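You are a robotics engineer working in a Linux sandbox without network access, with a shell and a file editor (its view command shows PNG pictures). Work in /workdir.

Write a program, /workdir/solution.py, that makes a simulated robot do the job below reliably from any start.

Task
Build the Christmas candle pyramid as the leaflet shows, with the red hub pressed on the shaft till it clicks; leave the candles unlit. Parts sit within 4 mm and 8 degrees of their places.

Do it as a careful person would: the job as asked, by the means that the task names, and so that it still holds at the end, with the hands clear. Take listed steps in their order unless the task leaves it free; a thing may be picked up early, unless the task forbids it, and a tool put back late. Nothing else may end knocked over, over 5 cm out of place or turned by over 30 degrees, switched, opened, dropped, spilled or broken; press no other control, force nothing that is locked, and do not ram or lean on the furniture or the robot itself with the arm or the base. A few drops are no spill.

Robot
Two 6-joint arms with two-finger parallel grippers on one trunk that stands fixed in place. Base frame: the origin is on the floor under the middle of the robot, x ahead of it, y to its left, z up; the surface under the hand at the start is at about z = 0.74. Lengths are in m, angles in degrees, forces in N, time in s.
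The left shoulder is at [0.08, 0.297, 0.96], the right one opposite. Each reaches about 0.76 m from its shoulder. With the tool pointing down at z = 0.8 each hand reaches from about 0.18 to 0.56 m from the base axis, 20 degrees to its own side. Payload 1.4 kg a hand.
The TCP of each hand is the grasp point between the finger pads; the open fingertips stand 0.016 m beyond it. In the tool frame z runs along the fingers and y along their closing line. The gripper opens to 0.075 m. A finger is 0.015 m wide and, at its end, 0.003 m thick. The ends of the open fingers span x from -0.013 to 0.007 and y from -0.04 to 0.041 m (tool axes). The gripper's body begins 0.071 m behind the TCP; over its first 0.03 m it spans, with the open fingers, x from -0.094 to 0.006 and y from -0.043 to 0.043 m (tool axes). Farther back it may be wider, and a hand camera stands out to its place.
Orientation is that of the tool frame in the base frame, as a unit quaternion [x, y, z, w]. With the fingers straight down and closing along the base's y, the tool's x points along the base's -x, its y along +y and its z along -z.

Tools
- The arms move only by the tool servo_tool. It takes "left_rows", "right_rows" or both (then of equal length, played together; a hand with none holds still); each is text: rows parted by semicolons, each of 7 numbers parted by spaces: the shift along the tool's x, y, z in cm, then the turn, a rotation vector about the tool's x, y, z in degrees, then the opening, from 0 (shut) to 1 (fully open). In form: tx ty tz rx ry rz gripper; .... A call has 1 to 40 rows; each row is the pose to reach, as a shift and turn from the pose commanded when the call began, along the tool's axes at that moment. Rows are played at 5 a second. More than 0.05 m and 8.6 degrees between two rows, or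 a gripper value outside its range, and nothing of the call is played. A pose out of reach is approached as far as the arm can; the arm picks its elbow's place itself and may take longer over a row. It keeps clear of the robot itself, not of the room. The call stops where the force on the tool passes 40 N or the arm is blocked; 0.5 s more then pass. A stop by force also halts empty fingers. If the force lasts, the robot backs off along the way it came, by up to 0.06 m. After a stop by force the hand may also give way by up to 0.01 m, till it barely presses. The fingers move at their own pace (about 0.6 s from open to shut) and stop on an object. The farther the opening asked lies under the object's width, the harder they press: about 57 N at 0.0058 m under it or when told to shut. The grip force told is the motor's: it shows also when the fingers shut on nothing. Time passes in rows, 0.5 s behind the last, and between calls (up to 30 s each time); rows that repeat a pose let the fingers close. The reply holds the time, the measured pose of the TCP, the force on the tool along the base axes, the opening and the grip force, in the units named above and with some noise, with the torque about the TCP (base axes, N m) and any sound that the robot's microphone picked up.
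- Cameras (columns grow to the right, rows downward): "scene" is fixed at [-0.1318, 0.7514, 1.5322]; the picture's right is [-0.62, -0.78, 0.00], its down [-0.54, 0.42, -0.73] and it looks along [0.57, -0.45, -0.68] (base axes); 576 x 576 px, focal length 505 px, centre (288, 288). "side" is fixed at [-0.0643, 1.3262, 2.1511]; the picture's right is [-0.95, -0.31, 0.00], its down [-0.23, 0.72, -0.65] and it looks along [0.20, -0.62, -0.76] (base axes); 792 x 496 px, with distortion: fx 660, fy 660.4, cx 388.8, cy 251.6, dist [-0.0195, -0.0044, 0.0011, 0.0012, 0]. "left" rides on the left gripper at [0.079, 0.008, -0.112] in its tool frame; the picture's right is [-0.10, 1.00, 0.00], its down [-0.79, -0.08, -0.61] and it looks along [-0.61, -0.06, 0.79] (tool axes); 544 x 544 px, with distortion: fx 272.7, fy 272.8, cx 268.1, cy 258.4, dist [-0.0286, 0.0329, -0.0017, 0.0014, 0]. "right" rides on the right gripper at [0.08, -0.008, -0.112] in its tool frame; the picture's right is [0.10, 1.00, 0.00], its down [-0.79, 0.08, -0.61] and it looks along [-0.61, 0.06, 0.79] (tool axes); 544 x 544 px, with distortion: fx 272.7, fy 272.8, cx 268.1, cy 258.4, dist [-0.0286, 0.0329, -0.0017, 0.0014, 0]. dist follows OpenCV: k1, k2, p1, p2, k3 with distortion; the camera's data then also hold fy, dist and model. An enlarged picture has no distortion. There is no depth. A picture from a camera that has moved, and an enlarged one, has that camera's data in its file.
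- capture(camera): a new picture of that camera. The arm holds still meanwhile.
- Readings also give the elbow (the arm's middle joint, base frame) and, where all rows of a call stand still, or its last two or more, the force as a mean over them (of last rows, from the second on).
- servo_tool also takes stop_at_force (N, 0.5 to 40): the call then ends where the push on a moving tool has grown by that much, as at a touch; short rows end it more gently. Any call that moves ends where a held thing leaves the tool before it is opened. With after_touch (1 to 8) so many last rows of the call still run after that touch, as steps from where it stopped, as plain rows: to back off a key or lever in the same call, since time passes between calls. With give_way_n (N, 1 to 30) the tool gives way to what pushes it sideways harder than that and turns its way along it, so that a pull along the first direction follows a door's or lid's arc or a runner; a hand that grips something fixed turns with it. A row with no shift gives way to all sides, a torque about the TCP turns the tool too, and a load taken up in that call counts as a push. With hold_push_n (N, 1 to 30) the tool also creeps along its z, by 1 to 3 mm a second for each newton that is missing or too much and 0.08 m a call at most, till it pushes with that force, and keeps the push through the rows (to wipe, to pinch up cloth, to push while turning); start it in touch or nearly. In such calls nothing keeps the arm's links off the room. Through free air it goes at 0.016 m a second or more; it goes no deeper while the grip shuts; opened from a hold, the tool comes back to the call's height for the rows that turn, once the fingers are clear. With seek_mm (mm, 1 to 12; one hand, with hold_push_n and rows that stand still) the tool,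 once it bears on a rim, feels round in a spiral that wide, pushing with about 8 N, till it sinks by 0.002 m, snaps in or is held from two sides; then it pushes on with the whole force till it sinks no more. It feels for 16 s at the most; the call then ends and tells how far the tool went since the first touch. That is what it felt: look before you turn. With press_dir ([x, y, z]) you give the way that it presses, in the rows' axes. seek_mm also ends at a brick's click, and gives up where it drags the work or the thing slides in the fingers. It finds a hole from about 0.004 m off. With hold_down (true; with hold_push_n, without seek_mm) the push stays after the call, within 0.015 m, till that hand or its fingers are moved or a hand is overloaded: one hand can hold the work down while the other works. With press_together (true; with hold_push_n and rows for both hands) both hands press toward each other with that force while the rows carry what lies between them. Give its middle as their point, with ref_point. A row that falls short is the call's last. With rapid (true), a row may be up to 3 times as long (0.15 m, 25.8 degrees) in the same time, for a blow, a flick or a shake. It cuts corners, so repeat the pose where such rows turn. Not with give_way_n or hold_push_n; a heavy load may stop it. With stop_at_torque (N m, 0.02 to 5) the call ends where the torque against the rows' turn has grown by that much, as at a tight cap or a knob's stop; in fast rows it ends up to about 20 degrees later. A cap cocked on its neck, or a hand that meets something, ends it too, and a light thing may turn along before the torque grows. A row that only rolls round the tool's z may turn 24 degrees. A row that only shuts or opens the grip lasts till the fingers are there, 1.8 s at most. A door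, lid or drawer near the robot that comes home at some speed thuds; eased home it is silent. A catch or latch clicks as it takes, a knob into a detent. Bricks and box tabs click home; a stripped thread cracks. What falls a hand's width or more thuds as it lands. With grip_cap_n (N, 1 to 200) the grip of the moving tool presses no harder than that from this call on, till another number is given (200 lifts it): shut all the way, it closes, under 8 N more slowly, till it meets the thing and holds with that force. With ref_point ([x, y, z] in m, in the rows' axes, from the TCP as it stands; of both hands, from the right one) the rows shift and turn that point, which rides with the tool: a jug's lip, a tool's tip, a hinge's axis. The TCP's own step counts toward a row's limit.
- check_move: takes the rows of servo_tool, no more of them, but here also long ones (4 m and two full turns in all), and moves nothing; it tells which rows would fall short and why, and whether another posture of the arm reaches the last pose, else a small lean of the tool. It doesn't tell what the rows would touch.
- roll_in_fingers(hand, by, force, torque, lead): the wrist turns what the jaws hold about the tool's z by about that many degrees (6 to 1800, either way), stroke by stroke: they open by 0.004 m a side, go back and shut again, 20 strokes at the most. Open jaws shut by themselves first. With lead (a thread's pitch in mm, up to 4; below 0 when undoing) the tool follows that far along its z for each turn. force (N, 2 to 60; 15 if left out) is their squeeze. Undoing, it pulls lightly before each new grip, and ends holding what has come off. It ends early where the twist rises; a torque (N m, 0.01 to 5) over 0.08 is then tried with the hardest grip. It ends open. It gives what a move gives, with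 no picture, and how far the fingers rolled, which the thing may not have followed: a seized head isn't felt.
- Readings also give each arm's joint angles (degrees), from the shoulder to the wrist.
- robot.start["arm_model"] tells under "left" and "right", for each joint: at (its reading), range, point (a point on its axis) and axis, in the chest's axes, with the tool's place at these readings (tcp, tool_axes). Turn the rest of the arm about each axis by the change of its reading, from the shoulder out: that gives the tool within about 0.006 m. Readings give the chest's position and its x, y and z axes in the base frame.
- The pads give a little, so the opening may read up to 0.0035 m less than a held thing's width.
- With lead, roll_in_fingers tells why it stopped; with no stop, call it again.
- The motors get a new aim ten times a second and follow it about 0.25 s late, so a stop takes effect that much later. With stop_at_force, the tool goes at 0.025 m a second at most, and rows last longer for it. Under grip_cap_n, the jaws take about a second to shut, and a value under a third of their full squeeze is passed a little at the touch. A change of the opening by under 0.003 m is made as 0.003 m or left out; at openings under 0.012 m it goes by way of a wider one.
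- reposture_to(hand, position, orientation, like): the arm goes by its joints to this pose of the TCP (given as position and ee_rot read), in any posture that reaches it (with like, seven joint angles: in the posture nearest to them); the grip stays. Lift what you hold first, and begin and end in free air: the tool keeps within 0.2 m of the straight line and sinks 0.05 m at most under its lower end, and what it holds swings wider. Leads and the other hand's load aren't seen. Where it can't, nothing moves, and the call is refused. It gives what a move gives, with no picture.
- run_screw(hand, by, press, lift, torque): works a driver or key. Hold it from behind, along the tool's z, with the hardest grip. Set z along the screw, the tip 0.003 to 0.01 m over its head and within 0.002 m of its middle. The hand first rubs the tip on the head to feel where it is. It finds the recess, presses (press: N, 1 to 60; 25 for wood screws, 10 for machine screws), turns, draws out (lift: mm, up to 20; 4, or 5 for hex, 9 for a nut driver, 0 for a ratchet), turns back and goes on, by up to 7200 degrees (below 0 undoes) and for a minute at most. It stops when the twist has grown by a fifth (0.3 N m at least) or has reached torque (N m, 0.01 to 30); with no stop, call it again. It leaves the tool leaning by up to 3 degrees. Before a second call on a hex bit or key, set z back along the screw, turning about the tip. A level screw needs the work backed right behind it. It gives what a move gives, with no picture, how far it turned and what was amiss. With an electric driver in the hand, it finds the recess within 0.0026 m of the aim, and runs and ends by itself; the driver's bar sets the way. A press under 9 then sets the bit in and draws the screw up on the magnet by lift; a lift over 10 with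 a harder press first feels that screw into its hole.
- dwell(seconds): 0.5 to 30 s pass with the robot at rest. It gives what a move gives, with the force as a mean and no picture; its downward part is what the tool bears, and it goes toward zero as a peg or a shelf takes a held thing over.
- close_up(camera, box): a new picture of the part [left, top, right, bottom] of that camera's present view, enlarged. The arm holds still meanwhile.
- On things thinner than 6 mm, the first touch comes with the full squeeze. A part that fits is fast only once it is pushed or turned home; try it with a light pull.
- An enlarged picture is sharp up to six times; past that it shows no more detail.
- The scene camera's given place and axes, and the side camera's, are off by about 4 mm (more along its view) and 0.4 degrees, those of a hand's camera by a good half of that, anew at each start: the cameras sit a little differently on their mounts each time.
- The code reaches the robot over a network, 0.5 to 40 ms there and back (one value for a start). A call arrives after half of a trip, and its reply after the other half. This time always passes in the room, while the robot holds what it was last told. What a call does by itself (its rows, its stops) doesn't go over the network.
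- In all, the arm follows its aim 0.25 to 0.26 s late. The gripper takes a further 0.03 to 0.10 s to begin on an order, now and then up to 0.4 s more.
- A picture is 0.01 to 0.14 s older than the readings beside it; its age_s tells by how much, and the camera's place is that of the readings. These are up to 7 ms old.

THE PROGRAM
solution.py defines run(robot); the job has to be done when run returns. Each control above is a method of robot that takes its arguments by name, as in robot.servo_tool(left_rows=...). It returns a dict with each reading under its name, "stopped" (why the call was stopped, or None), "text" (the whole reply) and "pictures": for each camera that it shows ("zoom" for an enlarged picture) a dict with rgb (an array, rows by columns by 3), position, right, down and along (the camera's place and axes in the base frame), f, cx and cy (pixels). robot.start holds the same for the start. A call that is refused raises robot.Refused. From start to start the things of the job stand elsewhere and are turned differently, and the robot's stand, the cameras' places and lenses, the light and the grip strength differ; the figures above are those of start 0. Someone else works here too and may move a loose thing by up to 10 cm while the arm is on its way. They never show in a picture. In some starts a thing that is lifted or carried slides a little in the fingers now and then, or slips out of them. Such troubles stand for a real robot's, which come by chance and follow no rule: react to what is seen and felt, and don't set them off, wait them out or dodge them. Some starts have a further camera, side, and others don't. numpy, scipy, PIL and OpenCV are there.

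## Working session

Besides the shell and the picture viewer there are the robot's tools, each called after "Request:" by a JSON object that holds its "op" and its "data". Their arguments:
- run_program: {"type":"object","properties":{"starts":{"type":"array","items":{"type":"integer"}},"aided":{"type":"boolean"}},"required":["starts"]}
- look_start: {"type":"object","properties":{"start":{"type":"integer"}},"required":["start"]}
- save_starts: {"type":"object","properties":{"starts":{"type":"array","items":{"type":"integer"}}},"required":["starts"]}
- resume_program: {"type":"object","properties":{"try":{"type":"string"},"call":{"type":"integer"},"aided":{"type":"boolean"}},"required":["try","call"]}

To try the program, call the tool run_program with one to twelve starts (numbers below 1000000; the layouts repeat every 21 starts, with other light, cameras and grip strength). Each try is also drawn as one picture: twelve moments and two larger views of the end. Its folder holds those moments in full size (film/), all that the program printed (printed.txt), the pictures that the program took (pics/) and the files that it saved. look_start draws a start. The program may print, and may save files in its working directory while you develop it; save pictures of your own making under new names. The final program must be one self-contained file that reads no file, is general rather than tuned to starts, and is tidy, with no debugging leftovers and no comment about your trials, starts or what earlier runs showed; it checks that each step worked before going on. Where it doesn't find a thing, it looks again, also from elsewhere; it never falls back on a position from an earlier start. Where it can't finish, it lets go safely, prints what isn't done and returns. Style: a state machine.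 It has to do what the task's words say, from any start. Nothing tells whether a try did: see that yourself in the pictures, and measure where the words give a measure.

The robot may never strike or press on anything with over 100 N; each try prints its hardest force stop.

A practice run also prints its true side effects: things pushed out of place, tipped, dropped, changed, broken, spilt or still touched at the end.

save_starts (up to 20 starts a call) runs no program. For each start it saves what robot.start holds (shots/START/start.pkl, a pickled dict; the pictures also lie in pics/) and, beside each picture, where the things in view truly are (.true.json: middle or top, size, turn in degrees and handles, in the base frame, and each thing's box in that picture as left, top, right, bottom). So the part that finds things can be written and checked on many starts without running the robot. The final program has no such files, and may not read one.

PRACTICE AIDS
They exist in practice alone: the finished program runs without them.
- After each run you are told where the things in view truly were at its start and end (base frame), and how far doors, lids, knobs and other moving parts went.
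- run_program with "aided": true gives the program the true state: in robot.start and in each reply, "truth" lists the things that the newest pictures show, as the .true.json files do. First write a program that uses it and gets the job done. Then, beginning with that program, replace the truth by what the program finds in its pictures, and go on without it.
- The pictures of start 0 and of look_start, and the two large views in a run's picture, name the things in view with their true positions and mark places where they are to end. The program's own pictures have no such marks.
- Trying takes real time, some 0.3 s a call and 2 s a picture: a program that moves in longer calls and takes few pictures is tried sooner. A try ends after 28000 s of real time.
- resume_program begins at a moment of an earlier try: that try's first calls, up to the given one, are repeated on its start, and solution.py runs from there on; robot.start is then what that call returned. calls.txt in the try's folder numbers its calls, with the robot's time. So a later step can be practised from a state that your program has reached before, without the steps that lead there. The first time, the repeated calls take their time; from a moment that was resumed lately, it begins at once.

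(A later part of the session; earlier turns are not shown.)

```bash
cd /workdir && awk '/== choose call 99[0-9]/{p=1} /== survey call 1157/{p=0} p' runs/034_start53/dev.txt | grep -v "hover\|base  " | cut -c1-150 | head -190
```

```text
== choose call 992 cpu 142
== plan call 992 cpu 142
   route paddle 7.9 [('left', 42, array([33.,  0., 25.]))] turn 75 4.9s
== steer call 992 cpu 147
   stroke turntable paddle right lean 60 at [29.51 -0.   19.29] 75 [0. 0. 0.] share 1.00 5.3
     look 249 tray 0.62/72 | r   1.3  -0.4   1.7   0.1  -0.3  -0.2 m6
       paddle    0.86/184   0.1  -0.1   0.2  -0.0  -0.8  -0.4 | sd   0.6   0.6   0.3   0.5   0.5   2.2
       hub       0.85/163  -0.2  -0.8   0.2   0.7   0.2   0.3 | sd   0.7   0.4   0.3   0.4   0.6   3.5
       turntable 0.90/100   0.2  -0.0   0.3  -0.3   0.3   0.1 | sd   0.6   0.5   0.3   0.2   0.4   3.5
     look 250 tray 0.73/52 | r  -0.2   0.5   0.4   0.0  -0.0   0.0 m1
       paddle    0.81/178   0.0  -0.0   0.0  -0.1   0.2   0.1 | sd   0.6   0.6   0.2   0.4   0.4   2.0
       hub       0.80/108   0.2  -0.2  -0.1  -0.1  -0.1  -0.1 | sd   0.6   0.4   0.3   0.3   0.4   2.8
       turntable 0.89/110   0.2  -0.1   0.1  -0.1  -0.0  -0.1 | sd   0.5   0.4   0.3   0.2   0.3   2.8
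   grasp miss [ 0.16 -1.27  2.12] [0.85 2.02 2.4 ]
   width 9.299999999999999 10.3
   lag [ 1.    0.59 -0.  ] [-5.31 -4.22 -0.12]
   lag [ 1.    0.59 -0.  ] [-5.31 -4.22 -0.12]
   lag [ 1.    0.59 -0.  ] [-5.31 -4.22 -0.12]
   steered 74.99689623920463 [-1.02  0.09  0.  ] [-5.31 -4.22 -0.12]
     look 251 tray 0.74/374 | r   0.1  -0.4  -1.1  -0.1   0.2  -0.1 m3
       paddle    0.88/154   0.1   0.2   0.0  -0.1   0.5   0.7 | sd   0.9   1.0   0.3   0.6   0.7   3.2
       hub       0.91/96    0.0   0.1   0.0  -0.2  -0.6  -1.5 | sd   1.0   0.6   0.4   0.6   0.8   4.9
       turntable 0.89/113   0.4   0.2   0.1   0.4   0.1  -1.4 | sd   0.6   0.7   0.4   0.4   0.2   4.9
   moved [ 0.77 -0.13  0.48] [-0.17 -0.18 73.37]
== choose call 1007 cpu 148
== plan call 1007 cpu 148
   route paddle 8.5 [('left', 42, array([33.,  0., 25.]))] turn 0 0.5s
== take call 1007 cpu 149
     look 252 tray 0.88/679 | l  -0.1  -0.7  -0.2  -0.0   0.1   0.0 m1
       paddle    0.92/195   1.4  -1.2  -0.4   0.3  -0.5   0.8 | sd   0.7   0.9   1.0   0.5   0.5   0.2
     look 253 tray 0.91/621 | l  -0.8   0.3  -0.5   0.0   0.2   0.1 m4
       paddle    0.94/196   0.3   0.3  -0.3  -0.1  -0.1   0.0 | sd   0.6   0.8   0.7   0.4   0.3   0.2
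   grasp miss [-1.76 -1.69 -0.92] [ 0.1  0.3 -0.9]
     look 254 tray 0.93/621 | l   0.0  -0.2   0.0  -0.0   0.0   0.0 m1
       paddle    0.90/193   0.2   0.2  -0.1   0.0  -0.0   0.1 | sd   0.5   0.7   0.6   0.3   0.3   0.2
   grasp miss [-0.79  0.98  0.87] [-2.61 -0.09  0.66]
   width 9.0 10.3
   lifted [-0.07 -0.2  -1.5 ]
     look 255 tray 0.88/667 | l  -0.2  -0.4  -0.4  -0.0   0.1  -0.0 m2
       paddle    0.84/127  -0.1  -0.0   0.4  -0.3  -0.3   0.5 | sd   0.6   0.2   1.4   0.7   0.5   0.6
   twin [2.95 2.28]
== plan call 1023 cpu 149
   route paddle 12.6 [] turn 0 0.0s
== put call 1023 cpu 149
   put left lean 41 [ 18.38 -15.6  178.63] 12.6
   eyes 2 [array([ 0.47, -0.68, -0.57]), array([ 0.31,  0.7 , -0.64])] 0.2761718430077911
     look 256 tray 0.81/438 | l  -0.3  -0.8  -0.6  -0.0  -0.0  -0.0 m2 | r   0.2   0.4  -0.1  -0.0   0.1   0.1 m2
       paddle    0.85/328  -0.2  -0.2   0.4   0.2   0.0  -0.1 | sd   0.3   0.2   0.5   0.7   0.2   0.5
       hub       0.79/414   0.2  -0.2  -0.4  -0.0   0.3   0.2 | sd   1.0   0.7   0.4   0.6   0.7   4.5
       turntable 0.71/47   -0.3  -0.0  -0.3   0.3  -0.1   0.1 | sd   0.4   0.5   0.4   0.5   0.3   4.5
   twin [5.63 2.25]
   at [ -1.12  -0.15 -15.82] [ 0.05 -0.11  0.76] short [-0.1   0.53 -0.09] [-4.41  0.45 -0.56]
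     look 257 tray 0.91/133 | l  -0.2   0.8  -0.7   0.1   0.0   0.1 m2 | r   0.1  -0.1  -0.1   0.0   0.0  -0.0 m0
       paddle    0.86/224  -0.3  -0.1  -0.3   0.1   0.1  -0.3 | sd   0.2   0.2   0.4   0.6   0.2   0.5
       hub       0.83/302  -0.1   0.0   0.1  -0.1  -0.0   0.2 | sd   0.8   0.7   0.3   0.5   0.6   3.3
       turntable 0.00/0     0.0  -0.0   0.1   0.1  -0.0   0.1 | sd   0.4   0.5   0.3   0.4   0.3   3.3
   at [ 0.86 -1.62 -4.3 ] [ 0.23 -0.69  0.07] short [ 0.06 -1.24  2.49] [-4.1   1.06 -2.86]
     look 258 tray 0.93/125 | l   0.1  -0.9   0.6  -0.1  -0.2  -0.1 m1 | r  -0.0   0.1   0.1   0.0  -0.0   0.0 m0
       paddle    0.84/179   0.2  -0.0   0.2   0.2   0.0   0.0 | sd   0.3   0.3   0.5   0.6   0.3   0.6
       hub       0.78/296  -0.1  -0.1  -0.1   0.0   0.0   0.2 | sd   0.8   0.6   0.3   0.5   0.5   2.6
       turntable 0.00/0     0.1   0.0  -0.1   0.1   0.2   0.2 | sd   0.5   0.5   0.3   0.4   0.3   2.5
   at [-0.02  0.79  2.15] [0.17 0.18 0.61] short [-0.8   0.01  1.83] [ 1.42 -0.95  0.92]
     look 259 tray 0.95/112 | l   0.2  -0.3   0.3   0.0  -0.1  -0.1 m0 | r  -0.1   0.1  -0.0   0.0  -0.0  -0.0 m0
       paddle    0.86/126   0.0  -0.1   0.2  -0.0  -0.1  -0.1 | sd   0.4   0.4   0.5   0.7   0.3   0.7
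       hub       0.83/262  -0.1  -0.0  -0.0  -0.0   0.1   0.4 | sd   0.7   0.6   0.3   0.5   0.5   2.2
       turntable 0.00/0     0.0  -0.0   0.0   0.1   0.1   0.4 | sd   0.5   0.5   0.3   0.3   0.3   2.1
   at [ 0.41  0.72 12.74] [0.23 0.02 0.99] short [-0.01 -0.07  4.45] [ 6.89 -1.47  4.4 ]
     look 260 tray 0.81/464 | l   0.3   0.1  -0.3   0.0  -0.1   0.0 m1 | r   0.4  -0.1  -0.1  -0.0   0.0  -0.0 m2
       paddle    0.86/333   0.8   0.7  -0.9   2.8  -0.6   0.7 | sd   0.5   0.5   0.4   0.7   0.9   1.0
       hub       0.75/365   0.1  -0.0   0.1   0.5  -0.4  -0.5 | sd   0.7   0.7   0.3   0.6   0.6   2.7
       turntable 0.82/77   -0.3  -0.0   0.1   0.1   0.1  -0.4 | sd   0.2   0.4   0.3   0.3   0.3   2.6
   twin [5.91 4.51]
   final [ 0.28  0.81 -1.29 -1.34 -2.47  0.37] at [-10.35 -16.44   8.29]
== verify call 1049 cpu 151
== choose call 1049 cpu 151
== plan call 1049 cpu 151
   route paddle 6.1 [('left', 42, array([33.,  0., 25.]))] turn 135 2.8s
== steer call 1049 cpu 153
   stroke turntable paddle left lean 36 at [15.54  0.   22.26] 135 [0. 0. 0.] share 0.79 9.8
     look 261 tray 0.90/146 | l   0.8   0.6   0.2   0.0  -0.1   0.1 m2
       paddle    0.89/130   0.3  -0.0  -0.2   0.2  -0.2  -0.4 | sd   0.5   0.6   0.4   0.7   0.7   0.9
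       hub       0.87/211  -0.0   0.0  -0.0  -0.2   0.2   0.2 | sd   0.9   0.9   0.4   0.6   0.7   3.4
       turntable 0.84/19   -0.2   0.1  -0.1   0.1   0.0   0.2 | sd   0.4   0.4   0.3   0.4   0.3   3.4
     look 262 tray 0.95/140 | l   0.2   0.7  -0.5   0.0  -0.0  -0.0 m2
       paddle    0.86/103   0.1   0.0  -0.0   0.0  -0.1  -0.2 | sd   0.4   0.6   0.4   0.5   0.5   0.8
       hub       0.89/206   0.0   0.1   0.0  -0.2   0.0   0.1 | sd   0.8   0.7   0.3   0.5   0.5   2.5
       turntable 0.90/10   -0.1   0.0   0.0  -0.0  -0.1   0.0 | sd   0.3   0.4   0.3   0.3   0.3   2.5
   grasp miss [-0.2   0.59 -0.68] [0.47 0.22 1.31]
   width 9.0 10.3
   lag [-0.99  0.68 -0.  ] [-8.65  4.31 -0.32]
   lag [-0.99  0.68 -0.  ] [-8.65  4.31 -0.32]
   lag [-0.99  0.68 -0.  ] [-8.65  4.31 -0.32]
   steered 105.49785929927938 [ 1.86 -1.07  0.  ] [-8.65  4.31 -0.32]
     look 263 tray 0.86/284 | l   0.2   0.3   0.4   0.0  -0.0   0.1 m1
       paddle    0.91/120  -0.0  -0.1  -0.0   0.0  -0.3   0.8 | sd   0.6   0.8   0.5   0.8   0.9   0.9
       hub       0.84/218  -0.0   0.1   0.0   0.4   0.1  -2.0 | sd   1.1   1.1   0.4   0.7   0.7   4.6
       turntable 0.82/22   -0.0  -0.0   0.0   0.3   0.0  -1.9 | sd   0.4   0.4   0.4   0.4   0.4   4.6
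   moved [-0.41  0.05 -0.02] [  0.32  -0.17 103.65]
== steer call 1063 cpu 155
   stroke turntable paddle right lean 60 at [29.51 -0.   19.29] 31 [0. 0. 0.] share 1.00 10.3
     look 264 tray 0.70/385 | r   0.1  -0.0  -1.3  -0.1   0.2  -0.1 m2
       paddle    0.79/182  -0.0   0.0   0.3  -0.7   0.3   0.5 | sd   0.8   0.8   0.3   0.6   0.6   2.3
       hub       0.82/115  -0.7   0.1   0.1  -0.9   0.0  -0.5 | sd   1.0   0.7   0.4   0.5   0.7   4.5
       turntable 0.81/69    0.4   0.2   0.3  -0.6   0.2  -0.6 | sd   0.6   0.6   0.4   0.4   0.3   4.5
     look 265 tray 0.70/297 | r   0.8  -0.8  -0.0  -0.0  -0.0  -0.2 m2
       paddle    0.81/186  -0.1  -0.1   0.1   0.1  -0.1   0.1 | sd   0.7   0.7   0.2   0.4   0.4   2.1
       hub       0.80/117  -0.1   0.1   0.0  -0.0   0.3  -0.1 | sd   0.9   0.6   0.3   0.4   0.5   3.4
       turntable 0.82/65    0.2   0.2   0.0  -0.0   0.0  -0.0 | sd   0.5   0.5   0.3   0.3   0.2   3.4
   grasp miss [2.1  1.53 2.07] [-1.27 -1.13 -1.3 ]
     look 266 tray 0.70/297 | r   0.0  -0.1   0.1  -0.0   0.0  -0.0 m0
       paddle    0.80/180  -0.0  -0.0   0.0   0.1  -0.0  -0.0 | sd   0.6   0.6   0.2   0.4   0.4   2.0
       hub       0.85/119   0.0   0.0  -0.0   0.0   0.1   0.0 | sd   0.8   0.5   0.3   0.3   0.4   2.7
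       turntable 0.81/67    0.2  -0.1   0.0  -0.0  -0.2   0.1 | sd   0.4   0.5   0.3   0.3   0.2   2.7
   grasp miss [ 0.7  -0.24  0.44] [-0.65 -2.51  0.2 ]
   width 9.0 10.3
   lag [ 0.29 -0.28 -0.  ] [-7.19 -4.96 -0.33]
   lag [ 0.29 -0.28 -0.  ] [-7.19 -4.96 -0.33]
   lag [ 0.29 -0.28 -0.  ] [-7.19 -4.96 -0.33]
   steered 30.97489553866091 [-0.68 -0.16  0.  ] [-7.19 -4.96 -0.33]
     look 267 tray 0.73/331 | r   0.6  -0.5  -0.5  -0.0   0.1  -0.0 m1
       paddle    0.89/169   0.0  -0.1   0.0  -0.2  -0.1  -0.2 | sd   1.0   1.0   0.3   0.5   0.5   3.1
       hub       0.91/143  -0.1   0.0  -0.1  -0.0  -0.2  -1.2 | sd   1.0   0.7   0.4   0.5   0.6   4.9
       turntable 0.93/105  -0.2   0.1  -0.0   0.0   0.3  -1.3 | sd   0.8   0.8   0.4   0.4   0.2   4.9
   moved [1.13 0.93 0.32] [-0.6   0.14 28.89]
== choose call 1080 cpu 156
== plan call 1080 cpu 156
   route paddle 7.4 [('left', 39, array([34., -2., 25.]))] turn 0 0.6s
== take call 1080 cpu 156
     look 268 tray 0.86/648 | l  -2.0   0.6  -0.1  -0.0   0.2   0.1 m6
       paddle    0.88/230   1.4   1.7   0.1  -1.2   0.2  -1.1 | sd   0.8   0.4   1.1   0.7   0.3   0.2
     look 269 tray 0.84/629 | l  -0.5  -0.2  -0.5   0.0   0.1  -0.0 m1
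       paddle    0.87/212   0.3  -0.1  -0.5  -0.3  -0.1   0.1 | sd   0.7   0.4   0.8   0.5   0.2   0.2
   grasp miss [-0.    0.48  0.61] [-1.36 -0.85 -0.72]
   width 9.0 12.5
   lifted [ 9.81  2.94 -0.66]
     look 270 tray 0.77/657 | l  -0.4   0.7  -0.4   0.1   0.1   0.1 m2
       paddle    0.92/142  -0.2   0.4   4.2   0.8  -6.0   0.3 | sd   0.6   0.2   1.5   0.7   0.6   0.5
   twin [4.4  1.71]
== plan call 1094 cpu 157
   route paddle 11.8 [] turn 0 0.0s
== put call 1094 cpu 157
   put left lean 30 [ 19.25 -11.61 178.48] 11.8
   eyes 2 [array([ 0.48, -0.49, -0.73]), array([ 0.07,  0.74, -0.67])] 0.2785661621031248
     look 271 tray 0.87/478 | l  -0.3  -0.9  -0.2   0.0   0.0  -0.0 m2 | r   1.2   0.1   0.2   0.0  -0.1  -0.0 m2
       paddle    0.89/344  -0.3  -0.2   0.8  -0.2  -0.4  -0.5 | sd   0.3   0.2   0.5   0.7   0.2   0.4
       hub       0.72/390  -0.3  -0.1  -0.4  -0.3   0.2   0.6 | sd   1.0   0.8   0.4   0.6   0.7   4.5
       turntable 0.64/47   -0.2  -0.3  -0.4   0.4  -0.1   0.4 | sd   0.4   0.5   0.4   0.5   0.3   4.5
   twin [6.29 3.72]
   at [ -4.23   1.23 -14.54] [1.25 0.55 0.94] short [-2.67  1.74  0.6 ] [-9.3   1.78 -4.73]
     look 272 tray 0.88/91 | l   0.5   1.0  -0.2   0.1  -0.1   0.1 m3 | r   0.2  -0.1  -0.2   0.0   0.0  -0.0 m1
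       paddle    0.89/263   0.0   0.1  -0.3  -0.0   0.1   0.1 | sd   0.2   0.2   0.4   0.6   0.2   0.4
       hub       0.76/309   0.2   0.2   0.2   0.1   0.0   0.1 | sd   0.8   0.7   0.3   0.5   0.6   3.3
       turntable 0.00/0    -0.0  -0.1   0.2   0.1   0.0   0.2 | sd   0.4   0.5   0.3   0.4   0.3   3.3
   at [-0.84 -1.96 -5.18] [-0.04  0.04  0.63] short [-0.65 -0.05  1.19] [-2.24  1.63 -1.43]
     look 273 tray 0.88/61 | l   0.1  -0.9   0.4  -0.0  -0.1  -0.1 m1 | r  -0.0   0.1   0.0  -0.0   0.0  -0.0 m0
       paddle    0.81/250   0.2   0.0  -0.1  -0.0  -0.0   0.1 | sd   0.3   0.2   0.4   0.6   0.2   0.4
       hub       0.79/287   0.0  -0.0  -0.1   0.0  -0.1   0.2 | sd   0.7   0.5   0.3   0.4   0.5   2.6
       turntable 0.75/4    -0.1  -0.0  -0.1  -0.0   0.1   0.2 | sd   0.3   0.5   0.3   0.3   0.2   2.6
   at [-1.42  0.26 -0.31] [0.13 0.64 0.71] short [-1.49 -0.31 -1.86] [-7.42  1.55 -2.6 ]
     look 274 tray 0.91/94 | l   0.1  -0.0  -0.4   0.0  -0.0   0.0 m0 | r   0.1   0.0  -0.1  -0.0   0.0  -0.0 m1
       paddle    0.84/272  -0.1  -0.0   0.1   0.0   0.0   0.0 | sd   0.2   0.2   0.4   0.5   0.2   0.3
       hub       0.77/310  -0.0  -0.0  -0.0  -0.0   0.0  -0.1 | sd   0.6   0.5   0.3   0.4   0.4   2.1
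       turntable 0.00/0    -0.0   0.0  -0.0  -0.0   0.0  -0.1 | sd   0.4   0.5   0.3   0.3   0.2   2.1
   at [-0.68  0.14 -7.35] [-0.02  0.04 -0.05] short [-0.01 -0.72 -0.45] [-6.24  1.79 -1.69]
     look 275 tray 0.93/57 | l  -0.0   0.5  -0.7  -0.0  -0.0   0.0 m1 | r   0.0  -0.0  -0.1   0.0   0.0   0.0 m0
       paddle    0.89/196   0.0  -0.0  -0.1   0.0   0.0  -0.0 | sd   0.3   0.3   0.4   0.6   0.3   0.4
       hub       0.75/248   0.0  -0.1   0.1   0.1   0.0   0.1 | sd   0.6   0.4   0.3   0.4   0.4   1.9
       turntable 0.87/15    0.0   0.1   0.0  -0.0  -0.1   0.1 | sd   0.3   0.4   0.3   0.2   0.1   1.8
   at [0.2  0.08 5.91] [-0.19 -0.82  0.1 ] short [0.75 0.22 3.36] [ 9.92 -1.76  3.24]
     look 276 tray 0.95/57 | l   0.1  -0.4   0.8  -0.1  -0.1   0.0 m1 | r   0.0   0.0  -0.0   0.0  -0.0   0.0 m0
       paddle    0.92/160   0.1  -0.0  -0.2  -0.0  -0.0  -0.1 | sd   0.3   0.3   0.5   0.6   0.3   0.5
       hub       0.82/219   0.1   0.3   0.0  -0.1   0.0   0.3 | sd   0.5   0.4   0.2   0.4   0.5   1.9
       turntable 1.00/17   -0.0   0.1  -0.0   0.4   0.7   0.3 | sd   0.2   0.3   0.2   0.2   0.1   1.9
   at [-0.    0.5  12.55] [0.97 0.91 0.46] short [-1.94  1.12  2.06] [-3.45  0.58  1.65]
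     look 277 tray 0.88/407 | l  -0.2  -0.0  -0.7   0.1   0.0   0.0 m2 | r   0.3   0.0  -0.1   0.0   0.0   0.0 m1
       paddle    0.90/370   0.6  -1.2  -0.5  -2.9  -2.3  -0.9 | sd   0.6   0.4   0.4   0.7   1.0   1.5
       hub       0.79/284  -0.2  -0.2  -0.0  -0.4   0.0   0.2 | sd   0.6   0.5   0.3   0.5   0.6   2.6
       turntable 0.80/82   -0.3   0.1  -0.0   0.1  -0.3   0.2 | sd   0.2   0.3   0.3   0.3   0.2   2.6
   twin [6.97 5.12]
   final [ 0.39  1.1  -1.1  -0.57 -2.4   1.51] at [-8.71 17.3   8.11]
== verify call 1130 cpu 159
== choose call 1130 cpu 159
== inspect call 1130 cpu 159
== steer call 1130 cpu 159
   stroke turntable paddle left lean 42 at [29.16  0.   21.56] 125 [0. 0. 0.] share 0.77 10.3
     look 278 tray 0.85/65 | l   0.9   0.2   0.4   0.0  -0.1   0.1 m1
       paddle    0.90/108   0.3   0.1  -0.1  -0.7  -0.1  -1.9 | sd   0.5   0.6   0.4   0.6   0.8   1.3
       hub       0.83/138   0.0   0.0  -0.1   0.5  -0.2   0.9 | sd   0.8   0.8   0.3   0.6   0.7   3.5
       turntable 0.00/0     0.0  -0.0  -0.1   0.1  -0.0   0.9 | sd   0.6   0.7   0.3   0.4   0.4   3.5
     look 279 tray 0.00/0 | l  -0.1   0.1  -0.3   0.0   0.0   0.0 m0
```

```bash
cd /workdir && awk '/== survey call 1[3-4][0-9][0-9]/{p=1} p' runs/034_start57/dev.txt | grep -v "^     " | cut -c1-150 | head -42; cat src/e_find.py
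```

```text
== survey call 1374 cpu 213
   confirm base 0.84/1189 [ 0.2  -0.05 -0.06 -0.03 -0.04 -0.11]
   confirm candle 0.70/44 [ 1.02  0.85  0.1   0.    0.   -0.01]
   confirm candle 0.85/126 [ 0.2   0.33  0.03 -0.    0.01 -0.03]
   confirm candle 0.85/150 [ 0.26  0.39 -0.66  0.01  0.03  0.05]
   confirm candle 0.84/75 [-1.01 -1.26  1.44 -0.01 -0.01 -0.12]
   confirm pillar 0.82/209 [ 0.65  0.42 -0.44 -0.   -0.   -0.01]
   confirm pillar 0.66/119 [ 0.2  -0.32 -0.13 -0.02 -0.01  0.03]
   confirm pillar 0.76/139 [-0.02  0.69  0.35 -0.01  0.01  0.01]
   confirm pillar 0.76/227 [ 0.42 -0.26 -0.21 -0.02  0.01  0.07]
   confirm cross 0.86/551 [ 1.29 -0.86 -0.23  0.    0.07  0.14]
   rotor 0.69 0.21650296272337988
   confirm turntable 0.83/414 [ 0.    0.09 -0.55 -0.01 -0.05  0.15]
   confirm tree 0.70/248 [ 3.53  2.04  0.49  0.   -0.    0.01]
   confirm tree 0.58/113 [-4.19  1.9   0.85 -0.    0.    0.03]
   examined tree True [ 3.51 -1.45  0.04 -0.29 -0.06  0.  ]
   confirm hub 0.90/94 [ 0.69 -0.8   0.58  0.01  0.02 -0.57]
   confirm snowman 0.64/255 [ 0.64 -4.37 -0.02  0.   -0.01  0.13]
   facing 13.0 -1.3 yaw -177
   examined snowman True [-0.14  4.01 -0.04  0.21 -1.07 -1.64]
   confirm paddle 0.94/243 [ 0.88  0.42 -0.71  0.38  1.54  1.11]
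   confirm paddle 0.86/209 [ 0.66 -0.35 -0.64  0.73  1.31  0.75]
   confirm paddle 0.87/149 [3.31 1.56 0.34 1.48 1.71 1.08]
   confirm paddle 0.84/111 [ 0.41  0.77 -1.26 -0.32  2.14  1.75]
   confirm paddle 0.93/53 [ 1.13  1.71 -0.42  1.79  2.9   0.29]
   confirm paddle 0.77/82 [ 0.37  0.03 -0.17 -2.12  1.68 -1.5 ]
== choose call 1418 cpu 221
== plan call 1418 cpu 221
   route snowman 0.0 [] turn 0 1.1s
!! trouble NoWay('no grip brings the snowman to its place') 
== recover call 1418 cpu 222
== survey call 1419 cpu 222
   confirm base 0.84/1219 [ 0.43 -0.48 -0.08 -0.01 -0.03  0.08]
   confirm snowman 0.57/257 [ 0.29 -0.19 -0.03 -0.01 -0.01  0.63]
   confirm candle 0.98/97 [ 0.18  0.85 -0.15 -0.    0.   -0.03]
   confirm candle 0.84/120 [-0.14 -0.06 -0.09  0.    0.01  0.  ]
   confirm candle 0.82/147 [-0.01 -0.24 -0.77  0.    0.02  0.03]
   confirm candle 0.85/101 [ 0.99  1.02 -0.36  0.    0.    0.02]
   confirm pillar 0.81/277 [ 0.08 -0.19  0.42 -0.04  0.02  0.18]
   confirm pillar 0.71/126 [-0.49 -0.29  0.55  0.    0.01 -0.02]
   confirm pillar 0.67/168 [-0.15 -0.45 -0.06 -0.01  0.01  0.01]
   confirm pillar 0.79/254 [-0.18 -0.13  0.08 -0.02 -0.    0.06]


# ---------------------------------------------------------------------------------------------
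# Searching: where a picture was taken from, and where things lie, without a close guess.
# ---------------------------------------------------------------------------------------------

SPINS = wrap(np.arange(180) * 2 * DEG)


def edge_field(colour):
    """Edges as complex numbers of size up to 1, at twice the angle of their normal."""
    logs = log_colour(colour) * CONTRAST
    slope = cv2.Sobel(logs, -1, 1, 0, scale=0.25) + 1j * cv2.Sobel(logs, -1, 0, 1, scale=0.25)
    return (slope ** 2).sum(-1) / ((np.abs(slope) ** 2).sum(-1) + 0.15 ** 2)


def camera_guesses(view, frames, count=6):
    """Poses of the camera from which the flat parts of the frames would look most like the picture.
    It may be shifted by 0.2 m and turned by 8 degrees from where it is believed to be."""
    step, cells = 4 * MM, (256, 384)
    believed = view.camera.T
    eye = believed[:3, 3]
    spots, turns = [], []
    for frame in frames:
        local, tangent = frame.shape.outline(apply(inv(frame.T), eye))[:2]
        points, tangent = apply(frame.T, local), tangent @ frame.T[:3, :3].T
        keep = (points[:, 2] < 25 * MM) & (np.abs(tangent[:, 2]) < 0.1)
        spots.append((eye + (points - eye) * (eye[2] / (eye[2] - points[:, 2:])))[keep] - eye * (1, 1, 0))
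        turns.append(-(tangent[keep, 1] + 1j * tangent[keep, 0]) ** 2 * frame.shape.spacing)
    spots, turns = np.vstack(spots), np.concatenate(turns)
    waves = np.meshgrid(*(scipy.fft.fftfreq(n) for n in cells), indexing='ij')
    blur = np.exp(-2 * math.pi ** 2 * (waves[0] ** 2 + waves[1] ** 2))
    yaws, templates = np.arange(-8, 9, 2) * DEG, []
    for yaw in yaws:
        template = np.zeros(cells, complex)
        index = np.round(spots @ rz(yaw).T / step).astype(int)
        np.add.at(template, (index[:, 0] % cells[0], index[:, 1] % cells[1]), turns * np.exp(-2j * yaw))
        templates.append(np.complex64(np.conj(scipy.fft.fft2(template)) * blur))
    offsets = np.stack([*np.meshgrid(*((np.arange(n) - n // 2) * step for n in cells), indexing='ij'),
                        np.zeros(cells)], -1)
    plausible_shift = norm(offsets) < 0.2
    found = []
    for tilt in itertools.product(np.arange(-7.5, 8, 2.5) * DEG, repeat=2):
        camera = turned(believed, rot([*tilt, 0]), eye)
        pixels, depth = view.pixels(apply(believed @ inv(camera), offsets + eye * (1, 1, 0)))
        field = edge_field(view.sample(pixels, 1)) * (view.inside(pixels, 4) & (depth > 0.03))
        spectrum = scipy.fft.fft2(np.complex64(field))
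        for yaw, template in zip(yaws, templates):
            match = scipy.fft.ifft2(spectrum * template).real * plausible_shift
            best = np.unravel_index(match.argmax(), cells)
            found.append((match[best], shifted(turned(camera, rz(-yaw), eye), -offsets[best] @ rz(yaw))))
    return [camera for _, camera in sorted(found, key=lambda item: -item[0])[:count]]


class Volume:
    """Values on a grid that fills a box."""

    def __init__(self, low, high, step):
        axes = [np.arange(*span, dtype=np.float32) for span in zip(low, high, step)]
        self.low, self.step, self.size = np.float32(low), np.float32(step), [len(axis) for axis in axes]
        self.cells = np.stack(np.meshgrid(*axes, indexing='ij'), -1).reshape(-1, 3)

    def index(self, points):
        index = ((points - self.low) / self.step + 0.5).astype(np.int32)
        return np.ravel_multi_index(np.moveaxis(index, -1, 0), self.size, mode='clip')

    def draw(self, chance, count, rng):
        chance = np.float64(chance) * (self.cells[:, 0] > TABLE_EDGE - 20 * MM) + 1e-12
        return rng.choice(len(chance), count, p=chance / chance.sum())


class Evidence:
    """How far some views agree on each stuff in each cell of a box, and on level edges of pine near its floor."""

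    def __init__(self, views, low, high):
        self.box = Volume((*low, -16 * MM), (*high, 130 * MM), vec(4, 4, 4) * MM)
        self.floor = Volume((*low, -9 * MM), (*high, 48 * MM), vec(2, 2, 4) * MM)
        shares = np.zeros((len(self.box.cells), BLACK + 2), np.float32)
        edges = np.zeros((*self.floor.size, 2), np.complex64)
        for view in views:
            maps = self.maps(view)
            shares += self.lookup(view, maps, self.box.cells)[1]
            for k, level in enumerate(np.moveaxis(self.floor.cells.reshape(*self.floor.size, 3), 2, 0)):
                pixels, found = self.lookup(view, maps[..., [PINE, -1]], level)
                edges[..., k, 0] += edge_field(view.sample(pixels)) * cv2.dilate(found[..., 0], np.ones((3, 3)))
                edges[..., k, 1] += found[..., 1]
        self.shares = (shares[:, :-1] / (shares[:, -1:] + 1)).T.copy()
        self.edges = (edges[..., 0] / (edges[..., 1] + 1)).ravel()

    @staticmethod
    def maps(view):
        """At half the picture's size: a map for each stuff, and one of where the hand isn't in the way."""
        pixels = np.stack(np.meshgrid(*(np.arange(1, n + 1, 2.0) for n in view.size)), -1)
        logs = log_colour(view.sample(pixels, 1))
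        maps = [resemblance(logs, stuff, (0.2, 0.025, 0.03)) for stuff in range(BLACK + 1)]
        maps[PINE] *= np.clip((logs[..., 1] + 0.22 * (logs[..., 0] - 5)) / 0.7, 0, 1) ** 2
        coarse = pixels[2::4, 2::4]
        shown = view.shows(view.camera.T[:3, 3] + view.rays(coarse.reshape(-1, 2)) * 0.25).reshape(coarse.shape[:2])
        shown = cv2.resize(np.float32(shown), pixels.shape[1::-1])
        return np.stack(maps + [np.ones_like(shown)], -1) * shown[..., None]

    @staticmethod
    def lookup(view, maps, points):
        """The points' pixels and what the maps hold there, weighted by how near and how steep the view is."""
        pixels, depth = view.pixels(points)
        column, row = np.moveaxis((np.clip(pixels, 0, view.size - 1) / 2).astype(int), -1, 0)
        rays = points - np.float32(view.camera.T[:3, 3])
        weight = rays[..., 2] ** 2 / (rays ** 2).sum(-1) ** 2 * (view.inside(pixels, 4) & (depth > 0.05))
        return pixels, maps[row, column] * weight[..., None]

    def explain(self, frame):
        """Strikes out what a solid accounts for."""
        near = np.flatnonzero(norm(self.box.cells - np.float32(frame.middle)) < frame.shape.radius + FAR)
        near = near[frame.shape.distance(apply(np.float32(inv(frame.T)), self.box.cells[near])) < 8 * MM]
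        self.shares[np.ix_(list(set(frame.shape.stuffs) - {None}), near)] *= 0.3

    def guesses(self, shape, rolls, rng):
        """Likely poses of a shape, the best first. It stands (roll 0) or lies, rolled about its x by one of rolls.
        A turned shape is found by its colours, a flat one also by its edges."""
        points, stuff, weight = probes(shape, rng)
        flat = shape.flat

        def poses(rows):
            axes = rz(rows[:, 3]) @ ry(rows[:, 4]) @ rx(rows[:, 5])
            return pose(rows[:, :3] - axes @ shape.centre, axes)

        def rate(rows):
            T = np.float32(poses(rows))
            lowest = (T[:, 2, :3] @ shape.corners.T).min(1) + T[:, 2, 3]
            adrift = (np.maximum(np.abs(lowest - 6 * MM) - 16 * MM, 0) + np.maximum(TABLE_EDGE - rows[:, 0], 0)
                      + np.clip(lowest - 3 * MM, 0, 9 * MM) * (rows[:, 5] == 0) / 2)
            score = self.shares[stuff, self.box.index(apply(T, points))] @ weight - adrift / (30 * MM)
            if not flat:
                return score
            along = (T[:, 1, :3] + 1j * T[:, 0, :3]) @ np.float32(rims[:, 3:6].T)
            return 0.3 * score - 2 * (self.edges[self.floor.index(apply(T, np.float32(rims[:, :3])))] * along.conj() ** 2).real.mean(1)

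        count = 200000 if flat else 40000
        rows = np.zeros((count, 6))
        rows[:, 3], rows[:, 5] = rng.uniform(0, 2 * math.pi, count), rng.choice(rolls, count)
        if flat:
            rims = shape.edges[(shape.edges[:, 0] > 50 * MM) | (rng.random(len(shape.edges)) < 0.4)]
            rims = rims[rng.choice(len(rims), 60, replace=False)]
            cells, anchors = self.floor.draw(np.abs(self.edges) ** 3, count, rng), rims[rng.integers(len(rims), size=count)]
            along = (rx(rows[:, 5]) @ anchors[:, 3:6, None])[..., 0]
            rows[:, 3] = -np.angle(self.edges[cells]) / 2 - np.arctan2(along[:, 1], along[:, 0]) + math.pi * rng.integers(2, size=count)
            rows[:, :3], rows[:, 4], anchors = self.floor.cells[cells], rng.normal(0, 0.15, count), anchors[:, :3]
        else:
            main = np.bincount(stuff).argmax()
            rows[:, :3] = self.box.cells[self.box.draw(self.shares[main] ** 4, count, rng)]
            anchors = rng.choice(points[(weight > 0) & (stuff == main)], count)
        rows[:, :3] -= (poses(rows)[:, :3, :3] @ (anchors - shape.centre)[..., None])[..., 0]
        for width in (1, 0.8, 0.6, 0.4, 0.3, 0.2, 0.15):
            score = np.concatenate([rate(some) for some in np.array_split(rows, 1 + len(rows) // 4000)])
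            order = np.argsort(-score)
            bins = np.round(rows[order] / (0.04, 0.04, 1, math.pi / 2, 9, math.pi / 2)) % (99, 99, 1, 4, 1, 4) @ (1, 100, 0, 1e4, 0, 1e5)
            best = order[np.sort(np.unique(bins, return_index=True)[1])[:int(100 + 250 * width) * 2]]
            found, lying = list(zip(score[best], poses(rows[best]))), rows[best, 5:] != 0
            steps = rng.normal(0, width, (24, len(best), 6)) * (vec(3, 3, 3, 50, 70, 200) if flat else vec(6, 6, 6, 250, 150, 250)) / 1000
            steps[..., 4:] *= lying
            steps[0] = 0
            rows = (rows[best] + steps).reshape(-1, 6)
        return found


def probes(shape, rng, count=50):
    """Points in the shape and just around it, the stuff there or nearby, and weights that tell the two apart."""
    points = shape.skin[rng.integers(len(shape.skin), size=1500)] + rng.normal(0, 4 * MM, (1500, 3))
    points = points[points[:, 2] < 125 * MM]
    depth = (np.einsum('cfd,pd->pcf', shape.planes[..., :3], points) - shape.planes[..., 3]).max(2)
    inner, outer = (np.flatnonzero(where)[:count] for where in (depth.min(1) < 0, depth.min(1) > 4.5 * MM))
    chosen = np.concatenate([inner, outer])
    weight = np.concatenate([np.full(len(inner), 1 / len(inner)), np.full(len(outer), -0.8 / len(outer))])
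    return np.float32(points[chosen]), np.array(shape.stuffs)[depth.argmin(1)[chosen]], weight


def best_views(views, frame, count):
    """The sharpest views of a frame, no two from the same place."""
    points, chosen = apply(frame.T, frame.shape.corners[::3]), {}
    sharpness = [view.shows(points).mean() ** 2 * view.focal[0] / np.median(norm(points - view.camera.T[:3, 3])) for view in views]
    for k in np.argsort(sharpness)[::-1]:
        if sharpness[k] > 0 and len(chosen) < count:
            chosen.setdefault(views[k].camera.T.tobytes(), views[k])
    return list(chosen.values())


def spin_scores(T, spots, views, solids):
    """How well some spots of colour, in the frame T, match the views at each of the SPINS about its z."""
    places, stuff = (np.array(column) for column in zip(*spots))
    points = apply(T @ pose(rotation=rz(SPINS)), places)
    score = np.zeros(len(SPINS))
    for view in views:
        shown = view.shows(points.reshape(-1, 3), solids).reshape(points.shape[:2])
        match = resemblance(log_colour(view.sample(view.pixels(points)[0])), stuff, (0.3, 0.1, 0.1))
        score += ((match - 0.3) * shown).sum(1)
    return (score + np.roll(score, 1) + np.roll(score, -1)) / 3


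def respin(frame, scores):
    """Turns a frame about its z to the best of the SPINS. Returns the scores as seen from there."""
    best = np.argmax(scores - 0.02 * np.abs(SPINS))
    frame.local = frame.local @ pose(rotation=rz(SPINS[best]))
    return np.roll(scores, -best)


def overlap(a, b, depth=2.5 * MM):
    return a.shape.distance(apply(inv(a.T) @ b.T, b.shape.skin[::3])).min() < -depth or (
        a.shape is b.shape and norm(a.middle - b.middle) < 12 * MM)


def refine(frame, views, solids, doubt, reaches, any_spin=True):
    """Fits a frame to views that were kept. Returns the share of its edges that they bear out, and their merit."""
    upright = frame.T[2, 2] > 0.9995 and not frame.shape.flat
    centre = Frame(frame.T @ pose(frame.shape.centre))
    frame.attach(centre)
    free = {centre: spread(doubt, vec(0.05, 0.05, 2) * doubt if upright else 2 * doubt)}
    if frame.shape.spots and any_spin:
        Fit(views, [frame], solids + [frame], free, reaches[:2])
        respin(frame, spin_scores(frame.T, frame.shape.spots, views, solids + [frame]))
        reaches = reaches[1:]
    share, count = Fit(views, [frame], solids + [frame], free, reaches).support()
    frame.attach(None)
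    frame.seen = share, count
    return share * min(1, count / 120), (share - 0.55) * math.sqrt(count) - 0.5 * (frame.T[2, 2] < -0.6)


def twins(frame):
    """Poses with nearly the same outline: a flat part turned over, the squat hub upright at any turn,
    a lying part end for end."""
    shape, poses = frame.shape, []
    if shape.flat:
        poses = [frame.T @ turned(pose(), rx(math.pi), np.median(shape.skin, axis=0))]
    elif shape.symmetry == 6:
        poses = pose(frame.middle - shape.centre if frame.T[2, 2] > 0.9 else frame.middle * (1, 1, 0), rz(np.arange(4) * 15 * DEG))
    elif abs(frame.T[2, 2]) < 0.5:
        poses = shifted(turned(frame.T, rz(math.pi), frame.middle), np.outer((-14, -7, 0, 7, 14), frame.T[:3, 2] * (1, 1, 0)) * MM)
    return [frame] + [Frame(T, None, shape) for T in poses]


def best_fit(frames, views, solids, doubt, reaches):
    """Refines some frames. Returns the one of most merit and the share of its edges that the views bear out."""
    marks = [refine(frame, views, solids, doubt, reaches) for frame in frames]
    k = np.argmax([merit for _, merit in marks])
    return frames[k], marks[k][0]


def slid_poses(thing, views, rng, count=14):
    """Poses, told by their colours, into which a thing may have slid and swung between the pads that hold it."""
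    shape, size = thing.shape, rng.choice((0.15, 0.4, 1), (20000, 1))
    local = pose(rng.normal(0, 0.6 * shape.radius, (len(size), 3)) * (1, 0, 1) * size, ry(rng.normal(0, size[:, 0]))) @ thing.local
    T = np.float32(thing.parent.T @ local[shape.distance(apply(inv(local), (-0.003, 0, 0.006))) < 4 * MM][:4000])
    points, stuff, weight = probes(shape, rng)
    score = np.zeros(len(T))
    for view in views if len(T) else ():
        pixels = view.pixels(apply(T, points))[0]
        score += (resemblance(log_colour(view.sample(pixels, 1)), stuff, (0.2, 0.04, 0.04)) * view.inside(pixels)) @ weight
    found, corners = [thing.T], shape.corners[::4]
    for guess in T[np.argsort(-score)[:600]]:
        if len(found) < count and norm(apply(np.array(found), corners) - apply(guess, corners)).max(1).min() > 9 * MM:
            found.append(np.float64(guess))
    return found


def detect(kind, count, views, guesses, solids):
    """Up to count frames with the kind's shape that the views bear out and that lie in none of the solids."""
    tried, found = [], []
    for score, T in guesses:
        frame = Frame(T, None, kind.shape)
        if score > 0.15 and len(tried) < kind.tries and sum(norm(frame.middle - other.middle) < 22 * MM for other in tried) < 3 and not any(
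                overlap(frame, other, 6 * MM) for other in solids[1:]):
            tried.append(frame)
    marks = [refine(frame, best_views(views, frame, 3), solids, 4, (9, 6, 3)) for frame in tried]
    for (share, _), frame in sorted(zip(marks, tried), key=lambda item: -item[0][1]):
        if share > 0.3 and len(found) < count and not any(overlap(frame, other) for other in found + solids[1:]):
            frame, share = best_fit(twins(frame), best_views(views, frame, 5), solids + found, 2, (5, 4, 3))
            frame.share = share  # dev
            if share > 0.48:
                found.append(frame)
    return found
```

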